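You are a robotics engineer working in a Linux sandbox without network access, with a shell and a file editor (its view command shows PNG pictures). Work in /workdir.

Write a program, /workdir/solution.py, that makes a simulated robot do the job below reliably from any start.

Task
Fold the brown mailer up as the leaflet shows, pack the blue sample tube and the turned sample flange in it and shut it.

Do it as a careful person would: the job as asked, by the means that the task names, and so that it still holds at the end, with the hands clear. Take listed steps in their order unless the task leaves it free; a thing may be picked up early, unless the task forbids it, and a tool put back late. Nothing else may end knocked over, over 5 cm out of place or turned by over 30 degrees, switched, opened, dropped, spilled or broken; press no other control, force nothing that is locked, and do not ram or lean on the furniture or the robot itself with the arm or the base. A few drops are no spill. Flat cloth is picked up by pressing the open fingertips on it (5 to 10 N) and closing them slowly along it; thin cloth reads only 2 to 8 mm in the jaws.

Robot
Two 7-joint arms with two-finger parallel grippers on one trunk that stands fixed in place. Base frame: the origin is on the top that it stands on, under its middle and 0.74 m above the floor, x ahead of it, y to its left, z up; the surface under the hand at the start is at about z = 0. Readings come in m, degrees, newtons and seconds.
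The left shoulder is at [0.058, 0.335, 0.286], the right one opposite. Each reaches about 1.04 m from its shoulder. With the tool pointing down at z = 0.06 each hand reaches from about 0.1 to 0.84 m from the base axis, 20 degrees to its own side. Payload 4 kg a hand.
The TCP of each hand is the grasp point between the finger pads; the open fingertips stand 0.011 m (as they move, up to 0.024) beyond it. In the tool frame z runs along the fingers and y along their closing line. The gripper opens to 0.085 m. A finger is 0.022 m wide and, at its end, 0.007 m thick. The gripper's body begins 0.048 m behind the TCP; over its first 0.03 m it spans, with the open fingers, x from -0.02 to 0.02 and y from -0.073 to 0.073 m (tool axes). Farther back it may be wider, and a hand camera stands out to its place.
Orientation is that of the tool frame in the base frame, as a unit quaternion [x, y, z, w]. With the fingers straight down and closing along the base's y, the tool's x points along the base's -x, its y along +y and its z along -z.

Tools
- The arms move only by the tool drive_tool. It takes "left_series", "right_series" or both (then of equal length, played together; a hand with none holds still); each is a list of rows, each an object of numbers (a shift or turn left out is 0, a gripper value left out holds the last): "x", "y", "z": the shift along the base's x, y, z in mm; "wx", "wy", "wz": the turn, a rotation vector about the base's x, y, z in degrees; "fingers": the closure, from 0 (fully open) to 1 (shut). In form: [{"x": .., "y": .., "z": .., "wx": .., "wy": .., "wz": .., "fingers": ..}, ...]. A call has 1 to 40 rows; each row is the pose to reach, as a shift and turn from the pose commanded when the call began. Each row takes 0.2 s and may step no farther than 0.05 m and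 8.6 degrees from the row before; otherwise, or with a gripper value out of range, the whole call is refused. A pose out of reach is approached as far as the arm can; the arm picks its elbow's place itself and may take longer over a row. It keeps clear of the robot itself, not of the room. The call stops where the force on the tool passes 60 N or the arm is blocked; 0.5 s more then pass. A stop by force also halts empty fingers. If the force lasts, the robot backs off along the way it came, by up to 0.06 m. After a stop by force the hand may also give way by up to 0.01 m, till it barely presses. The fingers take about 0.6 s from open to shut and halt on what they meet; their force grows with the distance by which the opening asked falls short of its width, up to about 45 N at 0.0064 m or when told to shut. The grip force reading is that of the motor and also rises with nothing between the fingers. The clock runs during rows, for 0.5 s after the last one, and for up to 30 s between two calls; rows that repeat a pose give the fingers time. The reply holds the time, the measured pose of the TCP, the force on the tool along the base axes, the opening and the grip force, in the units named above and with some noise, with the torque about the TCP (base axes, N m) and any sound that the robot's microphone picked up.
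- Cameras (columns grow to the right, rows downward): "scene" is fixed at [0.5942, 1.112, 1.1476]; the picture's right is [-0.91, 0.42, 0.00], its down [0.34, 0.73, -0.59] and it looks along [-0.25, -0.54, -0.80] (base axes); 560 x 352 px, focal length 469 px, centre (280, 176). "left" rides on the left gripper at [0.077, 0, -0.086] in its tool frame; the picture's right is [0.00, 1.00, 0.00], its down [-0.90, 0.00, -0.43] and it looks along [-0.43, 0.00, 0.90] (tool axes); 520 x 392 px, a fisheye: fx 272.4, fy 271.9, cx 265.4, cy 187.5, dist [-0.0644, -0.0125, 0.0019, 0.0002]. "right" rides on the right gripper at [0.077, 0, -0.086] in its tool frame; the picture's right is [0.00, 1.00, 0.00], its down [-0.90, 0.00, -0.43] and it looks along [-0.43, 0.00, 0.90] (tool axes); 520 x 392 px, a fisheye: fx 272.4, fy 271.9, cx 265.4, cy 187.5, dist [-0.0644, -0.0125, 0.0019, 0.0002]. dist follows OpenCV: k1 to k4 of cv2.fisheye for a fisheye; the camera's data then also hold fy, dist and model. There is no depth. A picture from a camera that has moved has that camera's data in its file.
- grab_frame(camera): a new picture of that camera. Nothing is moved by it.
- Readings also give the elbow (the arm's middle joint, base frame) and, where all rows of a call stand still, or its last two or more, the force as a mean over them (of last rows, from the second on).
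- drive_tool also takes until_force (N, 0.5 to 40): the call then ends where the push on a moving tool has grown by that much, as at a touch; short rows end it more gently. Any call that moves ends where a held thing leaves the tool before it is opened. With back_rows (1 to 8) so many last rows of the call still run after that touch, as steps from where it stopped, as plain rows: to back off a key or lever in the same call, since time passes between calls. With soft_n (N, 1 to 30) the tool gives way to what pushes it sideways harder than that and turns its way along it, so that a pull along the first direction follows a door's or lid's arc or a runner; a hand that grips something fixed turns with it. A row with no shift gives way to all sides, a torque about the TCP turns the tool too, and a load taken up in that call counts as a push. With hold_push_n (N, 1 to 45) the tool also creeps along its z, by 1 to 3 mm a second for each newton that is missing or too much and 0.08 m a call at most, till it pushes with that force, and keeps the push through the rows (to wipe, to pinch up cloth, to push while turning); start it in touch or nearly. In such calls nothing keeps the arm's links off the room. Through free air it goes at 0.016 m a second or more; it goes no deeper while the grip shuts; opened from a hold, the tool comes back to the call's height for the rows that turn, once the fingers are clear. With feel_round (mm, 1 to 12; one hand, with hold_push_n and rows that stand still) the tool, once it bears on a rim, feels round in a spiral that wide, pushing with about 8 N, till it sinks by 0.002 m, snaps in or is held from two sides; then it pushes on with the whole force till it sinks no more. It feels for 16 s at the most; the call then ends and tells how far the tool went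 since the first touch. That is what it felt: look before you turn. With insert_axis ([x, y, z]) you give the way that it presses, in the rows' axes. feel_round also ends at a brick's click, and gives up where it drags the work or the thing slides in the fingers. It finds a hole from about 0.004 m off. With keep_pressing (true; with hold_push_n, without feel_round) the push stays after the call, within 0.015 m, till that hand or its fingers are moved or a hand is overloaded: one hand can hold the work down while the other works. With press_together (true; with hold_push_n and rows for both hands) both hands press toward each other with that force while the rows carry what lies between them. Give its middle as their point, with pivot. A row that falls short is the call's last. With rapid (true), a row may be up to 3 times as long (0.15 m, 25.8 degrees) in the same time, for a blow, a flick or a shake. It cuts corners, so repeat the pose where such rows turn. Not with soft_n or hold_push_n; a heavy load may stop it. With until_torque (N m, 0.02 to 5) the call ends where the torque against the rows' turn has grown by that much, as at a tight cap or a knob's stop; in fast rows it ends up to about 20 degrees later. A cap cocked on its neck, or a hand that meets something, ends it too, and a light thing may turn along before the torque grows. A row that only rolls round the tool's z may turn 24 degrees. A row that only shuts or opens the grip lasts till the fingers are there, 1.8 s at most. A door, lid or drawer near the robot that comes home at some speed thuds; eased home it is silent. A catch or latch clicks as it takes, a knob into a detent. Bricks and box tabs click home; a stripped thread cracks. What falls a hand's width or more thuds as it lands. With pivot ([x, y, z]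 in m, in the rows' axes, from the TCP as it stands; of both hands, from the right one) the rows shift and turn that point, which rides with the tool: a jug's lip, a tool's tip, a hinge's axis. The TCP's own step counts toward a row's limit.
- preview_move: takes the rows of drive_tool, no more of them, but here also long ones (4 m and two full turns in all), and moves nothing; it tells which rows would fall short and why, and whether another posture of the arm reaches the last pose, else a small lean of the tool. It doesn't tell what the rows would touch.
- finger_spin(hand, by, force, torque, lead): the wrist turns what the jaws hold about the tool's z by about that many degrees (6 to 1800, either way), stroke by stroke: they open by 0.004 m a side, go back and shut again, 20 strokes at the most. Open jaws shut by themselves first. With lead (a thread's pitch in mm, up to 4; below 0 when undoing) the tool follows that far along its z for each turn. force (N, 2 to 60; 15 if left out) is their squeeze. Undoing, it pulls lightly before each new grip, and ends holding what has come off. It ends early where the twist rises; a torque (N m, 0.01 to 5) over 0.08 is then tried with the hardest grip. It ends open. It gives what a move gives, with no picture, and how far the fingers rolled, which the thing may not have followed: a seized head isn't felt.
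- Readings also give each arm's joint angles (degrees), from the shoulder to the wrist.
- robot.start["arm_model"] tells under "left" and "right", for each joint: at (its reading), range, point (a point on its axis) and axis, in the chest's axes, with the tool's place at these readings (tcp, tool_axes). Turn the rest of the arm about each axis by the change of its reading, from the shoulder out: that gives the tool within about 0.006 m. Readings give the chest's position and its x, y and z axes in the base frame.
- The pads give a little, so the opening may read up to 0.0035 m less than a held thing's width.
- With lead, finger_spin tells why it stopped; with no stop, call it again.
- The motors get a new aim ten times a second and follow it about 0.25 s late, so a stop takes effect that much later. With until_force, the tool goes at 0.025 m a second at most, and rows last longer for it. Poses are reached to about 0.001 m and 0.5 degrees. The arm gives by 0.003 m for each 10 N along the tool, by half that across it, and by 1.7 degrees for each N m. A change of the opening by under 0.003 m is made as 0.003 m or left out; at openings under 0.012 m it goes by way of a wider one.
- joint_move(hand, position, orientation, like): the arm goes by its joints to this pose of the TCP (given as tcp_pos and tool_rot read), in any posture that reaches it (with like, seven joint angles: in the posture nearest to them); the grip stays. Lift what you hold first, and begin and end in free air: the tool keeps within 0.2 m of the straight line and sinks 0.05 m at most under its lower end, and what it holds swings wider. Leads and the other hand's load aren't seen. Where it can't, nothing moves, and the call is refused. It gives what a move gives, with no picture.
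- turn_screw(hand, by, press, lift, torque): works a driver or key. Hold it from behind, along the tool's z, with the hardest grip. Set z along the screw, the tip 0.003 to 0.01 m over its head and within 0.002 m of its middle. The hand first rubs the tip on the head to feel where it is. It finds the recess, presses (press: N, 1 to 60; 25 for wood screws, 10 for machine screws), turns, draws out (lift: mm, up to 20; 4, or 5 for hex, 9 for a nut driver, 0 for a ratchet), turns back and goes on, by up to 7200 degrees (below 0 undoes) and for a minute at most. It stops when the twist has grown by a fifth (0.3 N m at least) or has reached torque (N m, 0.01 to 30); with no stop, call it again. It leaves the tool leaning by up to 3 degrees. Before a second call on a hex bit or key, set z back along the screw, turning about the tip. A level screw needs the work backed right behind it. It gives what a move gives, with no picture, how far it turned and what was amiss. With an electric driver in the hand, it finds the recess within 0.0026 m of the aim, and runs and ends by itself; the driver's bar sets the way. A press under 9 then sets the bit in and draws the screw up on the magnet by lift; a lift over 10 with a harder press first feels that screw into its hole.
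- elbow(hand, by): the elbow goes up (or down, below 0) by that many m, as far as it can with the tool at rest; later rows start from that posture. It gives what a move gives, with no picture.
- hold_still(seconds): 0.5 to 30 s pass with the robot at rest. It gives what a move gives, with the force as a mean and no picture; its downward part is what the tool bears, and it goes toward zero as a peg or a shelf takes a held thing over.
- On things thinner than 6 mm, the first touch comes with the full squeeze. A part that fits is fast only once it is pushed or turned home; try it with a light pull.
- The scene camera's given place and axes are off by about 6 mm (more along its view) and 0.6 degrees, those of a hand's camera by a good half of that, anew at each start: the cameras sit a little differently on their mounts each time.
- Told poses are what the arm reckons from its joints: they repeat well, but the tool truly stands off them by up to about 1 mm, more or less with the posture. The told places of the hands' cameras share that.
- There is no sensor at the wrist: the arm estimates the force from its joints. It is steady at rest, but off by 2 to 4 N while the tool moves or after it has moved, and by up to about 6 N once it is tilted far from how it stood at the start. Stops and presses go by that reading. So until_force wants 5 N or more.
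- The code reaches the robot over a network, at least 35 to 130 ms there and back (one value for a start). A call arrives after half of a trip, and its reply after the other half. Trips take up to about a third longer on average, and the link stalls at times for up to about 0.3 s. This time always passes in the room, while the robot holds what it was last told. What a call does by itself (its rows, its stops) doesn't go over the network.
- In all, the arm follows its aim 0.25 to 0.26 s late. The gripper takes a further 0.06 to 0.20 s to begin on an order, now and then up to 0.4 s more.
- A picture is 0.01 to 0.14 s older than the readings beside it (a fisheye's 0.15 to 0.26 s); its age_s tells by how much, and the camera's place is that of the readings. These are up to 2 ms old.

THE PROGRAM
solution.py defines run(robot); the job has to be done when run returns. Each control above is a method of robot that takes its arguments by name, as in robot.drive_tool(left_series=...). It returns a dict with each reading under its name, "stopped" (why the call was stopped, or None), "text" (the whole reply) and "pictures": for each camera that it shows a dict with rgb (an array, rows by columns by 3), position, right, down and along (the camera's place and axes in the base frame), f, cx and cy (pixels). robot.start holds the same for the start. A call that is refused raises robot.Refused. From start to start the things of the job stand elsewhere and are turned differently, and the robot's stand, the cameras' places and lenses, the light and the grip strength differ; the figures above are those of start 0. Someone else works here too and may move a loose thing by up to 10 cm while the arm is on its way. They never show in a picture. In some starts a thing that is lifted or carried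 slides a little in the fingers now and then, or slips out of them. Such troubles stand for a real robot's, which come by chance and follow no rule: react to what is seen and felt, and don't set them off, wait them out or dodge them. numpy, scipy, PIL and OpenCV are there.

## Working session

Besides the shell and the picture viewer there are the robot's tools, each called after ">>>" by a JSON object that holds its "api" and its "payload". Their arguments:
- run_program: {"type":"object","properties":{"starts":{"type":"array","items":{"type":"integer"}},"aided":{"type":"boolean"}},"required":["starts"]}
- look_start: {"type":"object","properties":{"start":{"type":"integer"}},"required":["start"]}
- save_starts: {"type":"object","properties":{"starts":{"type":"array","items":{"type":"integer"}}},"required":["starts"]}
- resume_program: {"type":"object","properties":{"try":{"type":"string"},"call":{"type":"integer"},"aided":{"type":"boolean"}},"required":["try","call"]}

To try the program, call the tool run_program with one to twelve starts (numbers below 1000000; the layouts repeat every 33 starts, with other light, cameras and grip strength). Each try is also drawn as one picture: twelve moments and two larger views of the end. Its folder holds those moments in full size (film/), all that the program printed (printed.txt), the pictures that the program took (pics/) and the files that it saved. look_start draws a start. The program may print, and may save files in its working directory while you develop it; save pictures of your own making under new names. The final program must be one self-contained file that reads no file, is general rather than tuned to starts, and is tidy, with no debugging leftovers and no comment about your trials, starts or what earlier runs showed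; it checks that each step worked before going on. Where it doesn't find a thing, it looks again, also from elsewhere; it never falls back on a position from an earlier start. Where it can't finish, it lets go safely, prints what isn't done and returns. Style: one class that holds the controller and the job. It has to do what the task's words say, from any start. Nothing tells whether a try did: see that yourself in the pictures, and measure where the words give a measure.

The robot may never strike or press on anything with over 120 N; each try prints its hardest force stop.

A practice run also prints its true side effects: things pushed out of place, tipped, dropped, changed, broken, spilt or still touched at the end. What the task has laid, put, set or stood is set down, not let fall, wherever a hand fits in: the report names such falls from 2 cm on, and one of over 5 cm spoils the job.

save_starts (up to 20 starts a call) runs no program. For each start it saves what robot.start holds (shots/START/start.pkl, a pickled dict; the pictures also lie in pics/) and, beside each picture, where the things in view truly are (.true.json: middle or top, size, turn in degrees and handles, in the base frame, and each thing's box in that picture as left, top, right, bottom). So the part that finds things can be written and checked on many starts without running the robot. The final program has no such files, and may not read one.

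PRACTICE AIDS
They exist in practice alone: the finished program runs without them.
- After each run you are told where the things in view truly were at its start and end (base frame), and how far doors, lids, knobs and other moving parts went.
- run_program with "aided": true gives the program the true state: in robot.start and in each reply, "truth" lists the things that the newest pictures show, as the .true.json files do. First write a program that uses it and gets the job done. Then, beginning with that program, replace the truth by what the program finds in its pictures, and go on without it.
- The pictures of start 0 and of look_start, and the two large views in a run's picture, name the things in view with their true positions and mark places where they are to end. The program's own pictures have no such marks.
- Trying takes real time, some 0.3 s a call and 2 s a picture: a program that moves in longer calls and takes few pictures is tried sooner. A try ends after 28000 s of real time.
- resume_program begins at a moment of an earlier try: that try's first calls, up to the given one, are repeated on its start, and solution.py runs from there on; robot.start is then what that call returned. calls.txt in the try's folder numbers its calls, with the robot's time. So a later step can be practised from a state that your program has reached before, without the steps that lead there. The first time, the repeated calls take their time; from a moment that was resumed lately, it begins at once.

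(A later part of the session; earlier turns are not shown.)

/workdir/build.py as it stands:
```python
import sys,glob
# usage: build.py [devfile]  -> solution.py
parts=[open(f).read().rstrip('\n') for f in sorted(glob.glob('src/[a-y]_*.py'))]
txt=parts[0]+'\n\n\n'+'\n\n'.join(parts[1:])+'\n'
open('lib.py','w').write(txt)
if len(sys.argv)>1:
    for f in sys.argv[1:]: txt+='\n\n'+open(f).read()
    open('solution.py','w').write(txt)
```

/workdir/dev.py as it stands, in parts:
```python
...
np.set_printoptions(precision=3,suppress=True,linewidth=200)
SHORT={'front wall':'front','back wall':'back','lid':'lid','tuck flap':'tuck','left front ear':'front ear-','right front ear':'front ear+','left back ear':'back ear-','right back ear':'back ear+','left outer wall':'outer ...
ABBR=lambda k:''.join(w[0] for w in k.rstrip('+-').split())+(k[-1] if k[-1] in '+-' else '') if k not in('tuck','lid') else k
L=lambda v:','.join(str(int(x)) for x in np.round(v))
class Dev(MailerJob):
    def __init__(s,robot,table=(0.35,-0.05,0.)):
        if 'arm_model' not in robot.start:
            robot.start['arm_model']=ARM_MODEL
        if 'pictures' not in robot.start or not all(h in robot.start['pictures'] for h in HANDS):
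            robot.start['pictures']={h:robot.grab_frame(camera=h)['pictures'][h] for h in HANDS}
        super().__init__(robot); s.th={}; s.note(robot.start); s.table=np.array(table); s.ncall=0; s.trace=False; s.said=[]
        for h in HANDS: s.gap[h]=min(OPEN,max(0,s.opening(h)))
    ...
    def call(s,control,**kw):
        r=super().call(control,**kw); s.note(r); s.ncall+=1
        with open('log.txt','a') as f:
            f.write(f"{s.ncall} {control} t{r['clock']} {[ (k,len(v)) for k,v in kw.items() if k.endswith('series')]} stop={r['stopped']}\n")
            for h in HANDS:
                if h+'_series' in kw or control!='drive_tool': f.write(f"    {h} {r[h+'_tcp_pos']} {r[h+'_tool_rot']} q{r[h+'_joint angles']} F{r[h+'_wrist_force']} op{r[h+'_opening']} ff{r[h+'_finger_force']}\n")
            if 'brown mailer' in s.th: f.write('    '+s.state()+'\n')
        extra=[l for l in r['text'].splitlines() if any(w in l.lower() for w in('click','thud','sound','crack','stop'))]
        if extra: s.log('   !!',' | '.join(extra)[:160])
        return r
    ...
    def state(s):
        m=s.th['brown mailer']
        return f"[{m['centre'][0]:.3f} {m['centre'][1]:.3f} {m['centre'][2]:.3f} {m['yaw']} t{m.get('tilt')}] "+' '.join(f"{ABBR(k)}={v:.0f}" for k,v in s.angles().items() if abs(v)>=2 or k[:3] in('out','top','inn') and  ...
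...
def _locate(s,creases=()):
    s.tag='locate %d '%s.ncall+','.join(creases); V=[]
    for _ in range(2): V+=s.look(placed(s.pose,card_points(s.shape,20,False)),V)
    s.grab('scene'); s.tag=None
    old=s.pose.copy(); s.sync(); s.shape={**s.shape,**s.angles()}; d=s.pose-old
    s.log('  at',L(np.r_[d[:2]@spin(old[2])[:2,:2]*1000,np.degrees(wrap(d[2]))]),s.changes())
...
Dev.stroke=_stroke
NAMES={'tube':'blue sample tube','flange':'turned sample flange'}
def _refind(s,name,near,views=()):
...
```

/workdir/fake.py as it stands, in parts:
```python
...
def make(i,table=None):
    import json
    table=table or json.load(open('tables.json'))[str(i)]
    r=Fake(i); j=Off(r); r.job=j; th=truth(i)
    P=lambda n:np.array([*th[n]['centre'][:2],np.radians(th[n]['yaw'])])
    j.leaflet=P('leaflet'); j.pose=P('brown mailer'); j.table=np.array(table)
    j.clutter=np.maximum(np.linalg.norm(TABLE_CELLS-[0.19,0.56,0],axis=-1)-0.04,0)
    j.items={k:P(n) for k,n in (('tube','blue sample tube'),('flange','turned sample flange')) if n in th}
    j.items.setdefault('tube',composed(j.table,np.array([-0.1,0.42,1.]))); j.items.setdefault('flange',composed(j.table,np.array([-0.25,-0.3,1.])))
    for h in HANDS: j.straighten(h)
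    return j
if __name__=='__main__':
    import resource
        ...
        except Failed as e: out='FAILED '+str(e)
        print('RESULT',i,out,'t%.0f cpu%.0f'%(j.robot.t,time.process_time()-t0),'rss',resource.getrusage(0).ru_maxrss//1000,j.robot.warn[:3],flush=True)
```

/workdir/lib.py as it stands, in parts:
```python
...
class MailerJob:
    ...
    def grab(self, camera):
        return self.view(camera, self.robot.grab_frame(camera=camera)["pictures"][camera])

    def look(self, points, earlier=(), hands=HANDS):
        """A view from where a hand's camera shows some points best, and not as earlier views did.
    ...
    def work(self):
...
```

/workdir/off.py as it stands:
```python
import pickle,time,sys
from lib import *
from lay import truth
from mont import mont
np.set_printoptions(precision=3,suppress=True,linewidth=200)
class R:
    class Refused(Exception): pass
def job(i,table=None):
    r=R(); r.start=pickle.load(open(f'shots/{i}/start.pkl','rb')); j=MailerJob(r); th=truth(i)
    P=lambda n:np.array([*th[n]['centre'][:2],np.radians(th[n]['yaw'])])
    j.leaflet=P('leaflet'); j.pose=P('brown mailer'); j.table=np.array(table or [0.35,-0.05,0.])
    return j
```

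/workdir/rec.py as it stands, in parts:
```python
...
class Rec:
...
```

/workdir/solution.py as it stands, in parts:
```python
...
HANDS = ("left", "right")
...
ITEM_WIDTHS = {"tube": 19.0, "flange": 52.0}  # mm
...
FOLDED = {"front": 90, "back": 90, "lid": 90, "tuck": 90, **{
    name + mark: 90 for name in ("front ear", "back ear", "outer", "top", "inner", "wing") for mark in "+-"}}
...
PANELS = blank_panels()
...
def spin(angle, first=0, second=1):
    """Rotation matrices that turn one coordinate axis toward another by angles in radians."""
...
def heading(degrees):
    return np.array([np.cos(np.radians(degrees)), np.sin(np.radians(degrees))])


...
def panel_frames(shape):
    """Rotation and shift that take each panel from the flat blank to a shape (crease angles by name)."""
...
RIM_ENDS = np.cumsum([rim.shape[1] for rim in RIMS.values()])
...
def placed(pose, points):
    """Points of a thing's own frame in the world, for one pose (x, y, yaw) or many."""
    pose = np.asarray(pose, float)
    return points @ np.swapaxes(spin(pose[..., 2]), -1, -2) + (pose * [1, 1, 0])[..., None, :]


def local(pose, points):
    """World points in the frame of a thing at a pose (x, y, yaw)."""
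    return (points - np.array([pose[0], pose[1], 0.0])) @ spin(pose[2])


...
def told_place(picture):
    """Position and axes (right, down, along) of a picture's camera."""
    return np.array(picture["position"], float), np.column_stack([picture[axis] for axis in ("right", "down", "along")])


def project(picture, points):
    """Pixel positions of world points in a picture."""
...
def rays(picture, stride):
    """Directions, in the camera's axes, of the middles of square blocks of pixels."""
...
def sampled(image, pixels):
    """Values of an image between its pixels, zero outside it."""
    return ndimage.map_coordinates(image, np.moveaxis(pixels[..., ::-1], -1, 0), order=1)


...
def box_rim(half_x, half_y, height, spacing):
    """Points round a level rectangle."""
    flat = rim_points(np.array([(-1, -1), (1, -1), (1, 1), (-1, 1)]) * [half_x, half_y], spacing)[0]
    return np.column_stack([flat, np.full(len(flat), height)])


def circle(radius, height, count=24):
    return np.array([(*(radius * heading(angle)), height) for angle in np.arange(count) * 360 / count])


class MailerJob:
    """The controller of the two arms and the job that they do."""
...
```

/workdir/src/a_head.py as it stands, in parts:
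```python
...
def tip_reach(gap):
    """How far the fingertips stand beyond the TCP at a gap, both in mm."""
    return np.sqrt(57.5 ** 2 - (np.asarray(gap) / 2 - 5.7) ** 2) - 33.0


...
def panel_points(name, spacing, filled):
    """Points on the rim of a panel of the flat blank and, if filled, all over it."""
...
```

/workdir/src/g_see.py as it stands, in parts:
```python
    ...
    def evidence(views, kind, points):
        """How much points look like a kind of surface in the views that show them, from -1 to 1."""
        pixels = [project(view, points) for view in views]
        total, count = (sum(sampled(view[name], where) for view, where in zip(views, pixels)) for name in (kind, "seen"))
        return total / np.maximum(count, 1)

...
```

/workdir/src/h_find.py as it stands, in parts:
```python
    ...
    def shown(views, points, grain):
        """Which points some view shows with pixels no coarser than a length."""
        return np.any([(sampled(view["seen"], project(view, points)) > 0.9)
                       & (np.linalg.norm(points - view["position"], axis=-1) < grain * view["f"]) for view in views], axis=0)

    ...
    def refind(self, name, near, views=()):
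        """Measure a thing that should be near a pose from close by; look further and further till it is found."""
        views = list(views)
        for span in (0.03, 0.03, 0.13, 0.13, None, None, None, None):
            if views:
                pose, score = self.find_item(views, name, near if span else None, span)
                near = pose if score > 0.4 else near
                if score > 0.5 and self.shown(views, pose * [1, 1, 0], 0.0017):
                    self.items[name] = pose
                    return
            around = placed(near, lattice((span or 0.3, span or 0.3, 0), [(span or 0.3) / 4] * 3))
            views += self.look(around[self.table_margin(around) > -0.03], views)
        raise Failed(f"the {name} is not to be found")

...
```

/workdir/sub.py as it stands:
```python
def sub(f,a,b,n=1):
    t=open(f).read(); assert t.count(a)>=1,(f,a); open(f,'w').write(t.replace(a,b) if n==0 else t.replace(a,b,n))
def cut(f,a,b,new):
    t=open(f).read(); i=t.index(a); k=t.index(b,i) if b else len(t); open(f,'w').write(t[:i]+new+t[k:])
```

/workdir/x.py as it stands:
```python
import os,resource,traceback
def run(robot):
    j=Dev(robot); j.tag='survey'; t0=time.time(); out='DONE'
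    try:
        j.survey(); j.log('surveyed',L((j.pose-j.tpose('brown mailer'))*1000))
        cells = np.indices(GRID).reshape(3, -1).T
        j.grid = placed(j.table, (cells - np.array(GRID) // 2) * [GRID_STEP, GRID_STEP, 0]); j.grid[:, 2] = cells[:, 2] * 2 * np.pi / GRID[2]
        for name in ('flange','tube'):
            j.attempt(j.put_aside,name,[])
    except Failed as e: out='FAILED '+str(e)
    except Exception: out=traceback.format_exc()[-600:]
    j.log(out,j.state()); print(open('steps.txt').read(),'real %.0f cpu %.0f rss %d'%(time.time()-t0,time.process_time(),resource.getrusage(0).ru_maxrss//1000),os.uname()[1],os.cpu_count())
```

```bash
cd /workdir && export OMP_NUM_THREADS=1 && uname -n && free -m && sed -n 66,88p src/i_fit.py && python - <<'E'
from rec import *
import shutil
from sub import *
sub('src/h_find.py','self.shown(views, pose * [1, 1, 0], 0.0017)','self.shown(views, pose[None] * [1, 1, 0], 0.0017)[0]')
r=Rec('runs/050_start13'); print([(x['camera'],x['tag']) for x in r.recs]); p=r.recs[-1]['picture']; print({k:v for k,v in p.items() if k!='rgb'}); p=r.recs[3]['picture']; print({k:v for k,v in p.items() if k!='rgb'})
E
```

```text
vm
               total        used        free      shared  buff/cache   available
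Mem:            3984         331        3395          13         479        3653
Swap:              0           0           0
            pose, shape, swell, mounts = unpack(values)
            rims = self.rims(pose, shape)
            return np.concatenate([(project(self.remounted(view, mounts[view["camera"]]), rims[index]) * normal).sum(-1)
                                   + swell[view["camera"]] - edge for view, (index, normal, edge) in zip(views, matches)])

        values = start.copy()
        for reach in (14, 10, 7, 5, 4, 3, 3):
            *state, _, mounts = unpack(values)
            matches = [self.contour(self.remounted(view, mounts[view["camera"]]), self.rims(*state), reach) for view in views]
            miss = misses(values)
            slopes = np.column_stack([(misses(values + 0.1 * step) - miss) / 0.1 for step in np.eye(len(values))])
            trust = np.concatenate([np.full(len(edge), 0.1 if view["camera"] == "scene" and not calibrate else 1.0)
                                    for view, (_, _, edge) in zip(views, matches)])
            step = np.zeros(len(values))
            for _ in range(4):
                weight = trust / (1 + ((miss + slopes @ step) / (0.25 * reach)) ** 2)
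                spread = np.linalg.inv(slopes.T * weight @ slopes + np.diag(prior ** -2.0))
                step = spread @ ((start - values) / prior ** 2 - slopes.T @ (weight * miss))
            values += step
        pose, shape, _, self.mounts = unpack(values)
        doubt = np.sqrt(np.diag(spread))
        self.debug = (matches, misses(values), values)
        return pose, shape, np.linalg.norm(doubt[:3] * [1, 1, 0.15]), dict(zip(spreads, doubt[3:]))
[('scene', 'survey'), ('right', 'survey'), ('left', 'survey'), ('right', 'survey'), ('left', 'survey'), ('scene', 'survey'), ('left', 'survey'), ('right', 'survey'), ('left', 'survey'), ('right', 'survey'), ('left', 'survey'), ('right', 'survey'), ('scene', 'survey'), ('right', 'refind tube')]
{'position': array([0.241, 0.367, 0.229]), 'right': array([0.476, 0.827, 0.3  ]), 'down': array([ 0.795, -0.55 ,  0.256]), 'along': array([ 0.377,  0.116, -0.919]), 'f': 272.4, 'cx': 265.4, 'cy': 187.5, 'fy': 271.9, 'dist': array([-0.064, -0.013,  0.002,  0.   ]), 'model': 'fisheye', 'age_s': 0.251}
{'position': array([ 0.381, -0.375,  0.38 ]), 'right': array([-0.49 , -0.856, -0.165]), 'down': array([-0.537,  0.147,  0.831]), 'along': array([-0.686,  0.496, -0.532]), 'f': 272.4, 'cx': 265.4, 'cy': 187.5, 'fy': 271.9, 'dist': array([-0.064, -0.013,  0.002,  0.   ]), 'model': 'fisheye', 'age_s': 0.224}
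```

```bash
cd /workdir && export OMP_NUM_THREADS=1 && python - <<'E'
from sub import *
sub('src/g_see.py','''        pixels = [project(view, points) for view in views]
        total, count = (sum(sampled(view[name], where) for view, where in zip(views, pixels)) for name in (kind, "seen"))
        return total / np.maximum(count, 1)''','''        total = count = 0.0
        for view in views:
            pixels = project(view, points)
            total, count = total + sampled(view[kind], pixels), count + sampled(view["seen"], pixels)
        return total / np.maximum(count, 1)''')
E
cat > sim.py <<'E'
"""offline crash test of solution.py with drawn pictures: python sim.py START [failrate]"""
import sys,os,json,pickle,time,importlib.util,resource
from fake import *
SH={'front wall':'front','back wall':'back','lid':'lid','tuck flap':'tuck','left front ear':'front ear-','right front ear':'front ear+','left back ear':'back ear-','right back ear':'back ear+','left outer wall':'outer-','left wall top':'top-','left inner wall':'inner-','right outer wall':'outer+','right wall top':'top+','right inner wall':'inner+','left lid wing':'wing-','right lid wing':'wing+'}
NM={'tube':'blue sample tube','flange':'turned sample flange'}
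class World(Fake):
    def __init__(s,i):
        super().__init__(i); th=truth(i); P=lambda n:np.array([*th[n]['centre'][:2],np.radians(th[n]['yaw'])])
        s.table=np.array(json.load(open('tables.json'))[str(i)]); s.pose=P('brown mailer'); s.leaflet=P('leaflet'); s.shape=dict.fromkeys(FOLDED,0.)
        s.items={k:P(n) for k,n in NM.items() if n in th}; s.items.setdefault('flange',np.array([0.009,0.189,0])); s.held=None
        s.rng=np.random.default_rng(i); s.pics=dict(s.start['pictures']); s.eye={}
        for h in HANDS:
            p,R=s.cmd[h]; c,A=told_place(s.pics[h]); s.eye[h]=((c-p)@R,R.T@A)
        s.start={**s.start,'pictures':{c:s.draw(c) for c in s.pics},'truth':s.truth()}
    def truth(s):
        T=lambda n,p:{'name':n,'centre':[p[0],p[1],0.002],'yaw':round(float(np.degrees(p[2])),1)}
        return [T('brown mailer',s.pose),T('leaflet',s.leaflet)]+[T(NM[k],p) for k,p in s.items.items()]+[{'name':'brown mailer '+k,'now':s.shape[v]} for k,v in SH.items()]
    def reply(s):
        r=super().reply(); r['truth']=s.truth(); r['text']=s.__dict__.pop('sound','')
        for h in HANDS: r[h+'_opening']=max(s.gap[h],ITEM_WIDTHS[s.held[1]]-1 if s.held and s.held[0]==h else 3)/1000
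        return r
    def drive_tool(s,**kw):
        super().drive_tool(**kw)
        for h in HANDS:
            p,R=s.cmd[h]; tip=p+R[:,2]*0.02
            for k,q in s.items.items():
                if not s.held and s.gap[h]<ITEM_WIDTHS[k]-3 and np.linalg.norm(tip-[q[0],q[1],0.01])<0.022: s.held=(h,k,(np.array([q[0],q[1],0.01])-p)@R,spin(q[2])[:,0]@R)
            if s.held and s.held[0]==h:
                k=s.held[1]; c=p+R@s.held[2]; d=R@s.held[3]; s.items[k]=np.array([c[0],c[1],np.arctan2(d[1],d[0])])
                if s.gap[h]>ITEM_WIDTHS[k]+2: s.held=None
        return s.reply()
    def draw(s,c):
        pic=dict(s.pics[c])
        if c!='scene':
            p,R=s.cmd[c]; A=R@s.eye[c][1]; pic.update(position=p+R@s.eye[c][0],right=A[:,0],down=A[:,1],along=A[:,2])
        v={**pic,'axes':told_place(pic)[1],'position':np.array(pic['position'])}; d=rays(v,1)@v['axes'].T
        hit=v['position']+d*(v['position'][2]/np.maximum(-d[...,2],1e-3))[...,None]
        on=(np.abs(local(s.table,hit)[...,:2])<[0.4,0.7]).all(-1); im=np.where(on[...,None],np.uint8([58,60,62]),np.uint8([170,155,130])).copy()
        def poly(P,col,hull=False):
            q=np.round(np.clip(project(v,P),-3000,3000)*16).astype(np.int32); cv2.fillPoly(im,[cv2.convexHull(q) if hull else q],col,cv2.LINE_AA,4)
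        a,u,_=box_rim(0.21,0.1485,0,0.02).T; poly(placed(s.leaflet,np.column_stack([a,0.453*(u+0.1485)-0.0965,0.891*(u+0.1485)])),(200,198,190))
        rims=MailerJob.rims(s.pose,s.shape); things=[]
        for n,r in zip(PANELS,np.split(rims,RIM_ENDS[:-1],axis=1)):
            k=0.75+0.25*abs(panel_frames(s.shape)[n][0][2,2]); far=9 if r[...,2].max()<0.01 else np.linalg.norm(r.mean((0,1))-v['position'])
            things+=[(far,f,(165*k,122*k,75*k),False) for f in (r[0],r[1],r.mean(0))]
        for k,q in s.items.items():
            far=np.linalg.norm(q*[1,1,0]-v['position'])
            if k=='tube': things+=[(far,placed(q,np.vstack([box_rim(.055,.0095,z,.005) for z in(0,.019)])),(25,70,150),True),(far-1e-4,placed(q,box_rim(.04,.006,.019,.005)),(220,220,220),True)]
            else: things+=[(far,placed(q,np.vstack([circle(.026,0),circle(.026,.007),circle(.013,.018)])),(170,170,170),True),(far-1e-4,placed(q,circle(.006,.018)),(50,50,50),True)]
        for _,P,col,hull in sorted(things,key=lambda t:-t[0]): poly(P,col,hull)
        pic['rgb']=np.clip(im+s.rng.normal(size=im.shape[:2])[...,None]*1.5,0,255).astype(np.uint8); return pic
    def grab_frame(s,camera): s.t+=0.2; return {**s.reply(),'pictures':{camera:s.draw(camera)}}
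def main(i,rate=0.):
    w=World(i); sp=importlib.util.spec_from_file_location('sol','/workdir/solution.py'); m=importlib.util.module_from_spec(sp); sp.loader.exec_module(m); J=m.MailerJob
    os.makedirs(f'/tmp/sim{i}',exist_ok=True); os.chdir(f'/tmp/sim{i}'); os.system('rm -f *'); rng=w.rng
    init,stroke,push,let_go,perform=J.__init__,J.stroke,J.push,J.let_go,J.perform; now={}
    def _init(s,r): init(s,r); w.job=s
    def _perform(s,f,wk,k,h): now.update(f=f,k=k); print(f't{w.t:.0f}',f.name,'err',L((s.pose-w.pose)*1000),flush=True); shove(); return perform(s,f,wk,k,h)
    def shove():
        if rng.random()<rate/2: w.pose=w.pose+np.r_[0.06*heading(rng.uniform(0,360)),0.1]; print('   SHOVED')
    def _stroke(s,h,keys):
        stroke(s,h,keys)
        if now and len(keys)==len(now['k'])-1 and keys[-1] is now['k'][-1]:
            f=now['f']
            if rng.random()<rate: print('   SPOILT')
            else:
                new={k:v+rng.normal()*2 for k,v in f.shapes[-1].items() if abs(v-f.shapes[0].get(k,0))>3 or k in f.least}; w.shape.update(new); w.sound='a click'*('inner' in f.name)
            w.pose=w.pose+rng.normal(size=3)*[0.002,0.002,0.015]
    def _push(s,h,k,i,way,t): push(s,h,k,i,way,t); w.pose=way[-1]+rng.normal(size=3)*[0.001,0.001,0.003]*len(way)*1.2
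    def _let_go(s,key):
        if np.linalg.norm(s.pose-now.get('held',s.pose))>0.004: w.pose=w.pose+s.pose-now['held']+rng.normal(size=3)*[0.002,0.002,0.015]
        let_go(s,key)
    take=J.take_hold
    def _take(s,*a): take(s,*a); now['held']=s.pose.copy()
    J.__init__,J.stroke,J.push,J.let_go,J.perform,J.take_hold=_init,_stroke,_push,_let_go,_perform,_take; J.feel_edge=lambda s,*a:None
    t0=time.process_time(); m.run(w); print('RESULT',i,'t%.0f cpu%.0f'%(w.t,time.process_time()-t0),'rss',resource.getrusage(0).ru_maxrss//1000,w.warn[:3],{k:round(v) for k,v in w.shape.items() if v<80},[L(local(w.pose,q*[1,1,0])*1000) for q in w.items.values()])
if __name__=='__main__': main(int(sys.argv[1]),*map(float,sys.argv[2:]))
E
python build.py dev.py x.py && time python sim.py 13 2>&1 | tail -20
```

```text
33 t59   refind tube 2,1,0
36 t64   refind flange 0,-1,0
36 t64 surveyed 0,0,1
36 t64 transfer flange left -77,0,-64 [ 0.003 -0.095  5.428] [ 0.165 -0.149  0.   ]
42 t78   refind flange 1,-4,0
54 t92   refind flange -3,-1,0
54 t92 transfer tube left -21,0,-98 [0.281 0.425 1.326] [0.285 0.571 0.   ]
57 t98   refind tube 0,-3,-1
69 t112   refind tube -4,0,0
69 t112 DONE [0.119 0.164 0.002 21.0 tNone] 
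 real 16 cpu 17 rss 350 vm 2
RESULT 13 t112 cpu16 rss 350 [] {'front': 0, 'back': 0, 'lid': 0, 'tuck': 0, 'front ear+': 0, 'front ear-': 0, 'back ear+': 0, 'back ear-': 0, 'outer+': 0, 'outer-': 0, 'top+': 0, 'top-': 0, 'inner+': 0, 'inner-': 0, 'wing+': 0, 'wing-': 0} ['301,321,0', '-69,-309,0']
real	0m16.982s
user	0m16.184s
sys	0m0.760s
```

```bash
cd /workdir && export OMP_NUM_THREADS=1 && python - <<'E'
from sub import *
sub('dev.py',"""    s.grab('scene'); s.tag=None
    old=""","""    if creases:
        F=panel_frames(s.shape); V+=s.look(placed(s.pose,np.vstack([panel_points(n,15,False)@F[n][0].T+F[n][1] for n in creases])/1000),V)
    s.grab('scene'); s.tag=None
    old=""")
E
cat > x.py <<'E'
import os,resource,traceback
def run(robot):
    j=Dev(robot); j.tag='survey'; t0=time.time(); out='DONE'
    try: j.work()
    except Failed as e: out='FAILED '+str(e)
    except Exception: out=traceback.format_exc()[-400:]
    j.log(out,j.state()); print(out,'real %.0f cpu %.0f rss %d'%(time.time()-t0,time.process_time(),resource.getrusage(0).ru_maxrss//1000))
E
python build.py dev.py x.py && (python sim.py 13 > /tmp/s13.txt 2>&1 & python sim.py 25 0.15 > /tmp/s25.txt 2>&1; wait; tail -5 /tmp/s13.txt /tmp/s25.txt; cat /tmp/sim25/steps.txt | cut -c1-150 | head -90)
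```

```text
26 t33   refind tube -1,-2,1
29 t37   refind flange 0,-1,0
29 t37 FRONT WALL right [ 0.287  0.407 -0.437] slack 0.020 k 30,-140,30 hold 0,15,3 0,88,-47 0,-47,-88
31 t40 TROUBLE the mailer has moved 18,57 None
42 t54   at -8,59,6 
42 t54 rub left -32,32,3 5 [ 0.336  0.399 -0.337]
56 t76   at 1,-3,1 
56 t76 transfer tube left -21,0,-98 [0.438 0.726 2.077] [0.615 0.793 3.142]
59 t81   refind tube 1,0,-1
71 t94   refind tube 3,0,-1
71 t94 FRONT WALL right [ 0.336  0.396 -0.314] slack 0.028 k 30,-140,30 hold -25,15,3 0,88,-47 0,-47,-88
74 t99 TROUBLE the mailer has moved 29,53 None
86 t116   at 11,59,6 
86 t116 rub left 0,235,3 4 [ 0.354  0.396 -0.215]
99 t133   at 11,1,-1 
99 t133 FRONT WALL right [ 0.365  0.395 -0.229] slack 0.028 k 30,-140,30 hold -25,15,3 0,88,-47 0,-47,-88
121 t176   at 2,-3,-1 f=87
121 t176 lead [0.396 0.36  0.524]
136 t200   at -1,-1,0 
136 t200 BACK WALL left [0.395 0.359 0.532] slack 0.020 k 40,319,30 hold -35,-28,3 0,-97,-26 0,26,-97
161 t257   at -2,2,0 b=81 lid=-19 tuck=12
161 t257 FRONT EAR+ left [0.393 0.359 0.525] slack 0.029 k 176,-105,70 hold -30,-60,34 88,-2,47 47,3,-88
181 t301   at 1,-3,-1 fe+=81
181 t301 FRONT EAR- right [0.395 0.358 0.503] slack 0.027 k -176,-105,70 hold 30,-60,34 100,0,0 0,3,-100
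203 t351   at -3,3,0 fe-=80
203 t351 BACK EAR+ left [0.391 0.359 0.511] slack 0.028 k 174,113,63 hold -35,-5,3 0,-97,-26 0,26,-97
208 t361 TROUBLE the mailer has moved 58,-17 None
216 t374   at 42,-43,6 
216 t374 lead [ 0.373  0.34  -2.269]
239 t415   at 0,-2,-1 
239 t415 BACK EAR+ right [ 0.372  0.342 -2.285] slack 0.028 k 174,113,63 hold -55,-5,3 50,87,0 0,0,-100
259 t460   at 3,-4,-1 be+=77
259 t460 BACK EAR- left [ 0.367  0.342 -2.304] slack 0.034 k -174,113,63 hold 35,-5,3 -48,-84,26 -13,-22,-97
279 t502   at 0,3,0 
279 t502 BACK EAR- left [ 0.369  0.34  -2.299] slack 0.034 k -174,113,63 hold 35,-5,3 -48,-84,26 -13,-22,-97
300 t549   at 1,-1,-1 be-=77
300 t549 SIDE WALL- left [ 0.367  0.34  -2.325] slack 0.030 k -258,-2,30 hold 45,-5,3 0,-97,26 0,-26,-97
330 t626   at 1,1,0 o-=52 t-=48 i-=15
330 t626 INNER WALL- left [ 0.368  0.339 -2.321] slack 0.037 k -198,-2,124 hold 102,36,30 0,-100,0 0,0,-100
355 t671   at 1,3,-1 b=88 fe-=91 be-=89 o-=92 t-=88 i-=91
355 t671 lead [ 0.416  0.338 -4.538]
368 t693   at -3,0,1 
368 t693 SIDE WALL+ left [ 0.417  0.335 -4.519] slack 0.049 k 258,-2,30 hold -40,-60,34 88,-2,47 47,3,-88
395 t759   at 2,1,0 o+=54 t+=48 i+=12
395 t759 INNER WALL+ left [ 0.415  0.337 -4.526] slack 0.037 k 198,-2,124 hold -40,-60,34 88,-2,47 47,3,-88
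417 t799   at -1,-1,0 fe+=92 be+=90 o+=92 t+=91 i+=90
417 t799 WING+ left [ 0.416  0.336 -4.527] slack 0.029 k 160,129,161 hold 0,99,161 -98,-7,-18 19,-35,-91
440 t850   at -2,1,-1 w+=90
440 t850 lead [ 0.291  0.388 -2.793]
455 t875   at -1,3,-1 
455 t875 WING- left [ 0.293  0.386 -2.805] slack 0.029 k -160,129,161 hold 0,99,161 98,-7,-18 -19,-35,-91
461 t889 TROUBLE the mailer has moved 10,-59 None
469 t899   at 10,59,6 
469 t899 lead [ 0.289  0.346 -2.094]
483 t916   at 3,-2,0 
483 t916 WING- left [ 0.286  0.344 -2.101] slack 0.031 k -160,129,161 hold 0,99,161 -98,7,18 -19,-35,-91
502 t957   at 3,-1,0 w-=86
502 t957 lead [ 0.421  0.422 -2.094]
517 t976   at -1,1,0 
517 t976 TUCK FLAP left [ 0.422  0.423 -2.101] slack 0.043 k 0,117,260 hold 65,-60,34 88,2,-47 -47,3,-88
542 t1026   at 0,0,1 lid=-39 tuck=58
542 t1026 transfer tube left -21,0,-98 [ 0.615  0.793 -3.142] [0.408 0.399 1.67 ]
545 t1032   refind tube 3,1,-1
558 t1049   refind tube 0,-2,1
564 t1057   at 0,0,0 
564 t1057 transfer flange left -64,0,-77 [0.022 0.238 5.219] [ 0.457  0.436 -3.653]
568 t1066   refind flange -1,3,0
604 t1129   refind flange LOST
611 t1140   at 0,0,0 
611 t1140 LID left [ 0.422  0.423 -2.082] slack 0.031 k 0,130,201 hold 107,-8,66 -87,0,50 -50,0,-87
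621 t1152 TROUBLE the right hand finds nothing to press on None
631 t1167   at 0,0,0 
631 t1167 LID left [ 0.422  0.423 -2.082] slack 0.031 k 0,130,201 hold 107,-8,66 -87,0,50 -50,0,-87
640 t1177 TROUBLE the right hand finds nothing to press on None
649 t1190   at 0,0,0 
649 t1190 LID left [ 0.422  0.423 -2.082] slack 0.031 k 0,130,201 hold 107,-8,66 -87,0,50 -50,0,-87
651 t1193 TROUBLE the mailer has moved -54,-26 None
662 t1209   at 49,-34,6 
662 t1209 FAILED the lid does not stay folded [0.368 0.397 0.002 -113.6 tNone] f=87 b=88 lid=-39 tuck=58 fe-=91 fe+=92 be-=89 be+=90 o-=92 t-=88 i-=91tail: option used in invalid context -- 5
```

```bash
cd /workdir && export OMP_NUM_THREADS=1 && tail -n 3 /tmp/s13.txt | cut -c1-300; python - <<'E'
from sub import *
sub('sim.py',"""        return r
    def drive_tool""","""        for h in HANDS:
            p,R=s.cmd[h]; t=local(s.pose,p+R[:,2]*tip_reach(s.gap[h])/1000)
            if s.shape['outer+']>80 and 0.09<abs(t[0])<0.12 and abs(t[1])<0.05 and s.gap[h]>45: r[h+'_wrist_force']=[0,0,3000*max(0,0.065+0.011*abs(R[2,0])-t[2])]
        return r
    def drive_tool""")
E
```

```text
t1090 lid err 0,0,0
FAILED the lid does not stay folded real 106 cpu 105 rss 350
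RESULT 13 t1111 cpu105 rss 350 [] {'lid': -38, 'tuck': 58} ['-28,0,0', '24,-24,0']
```

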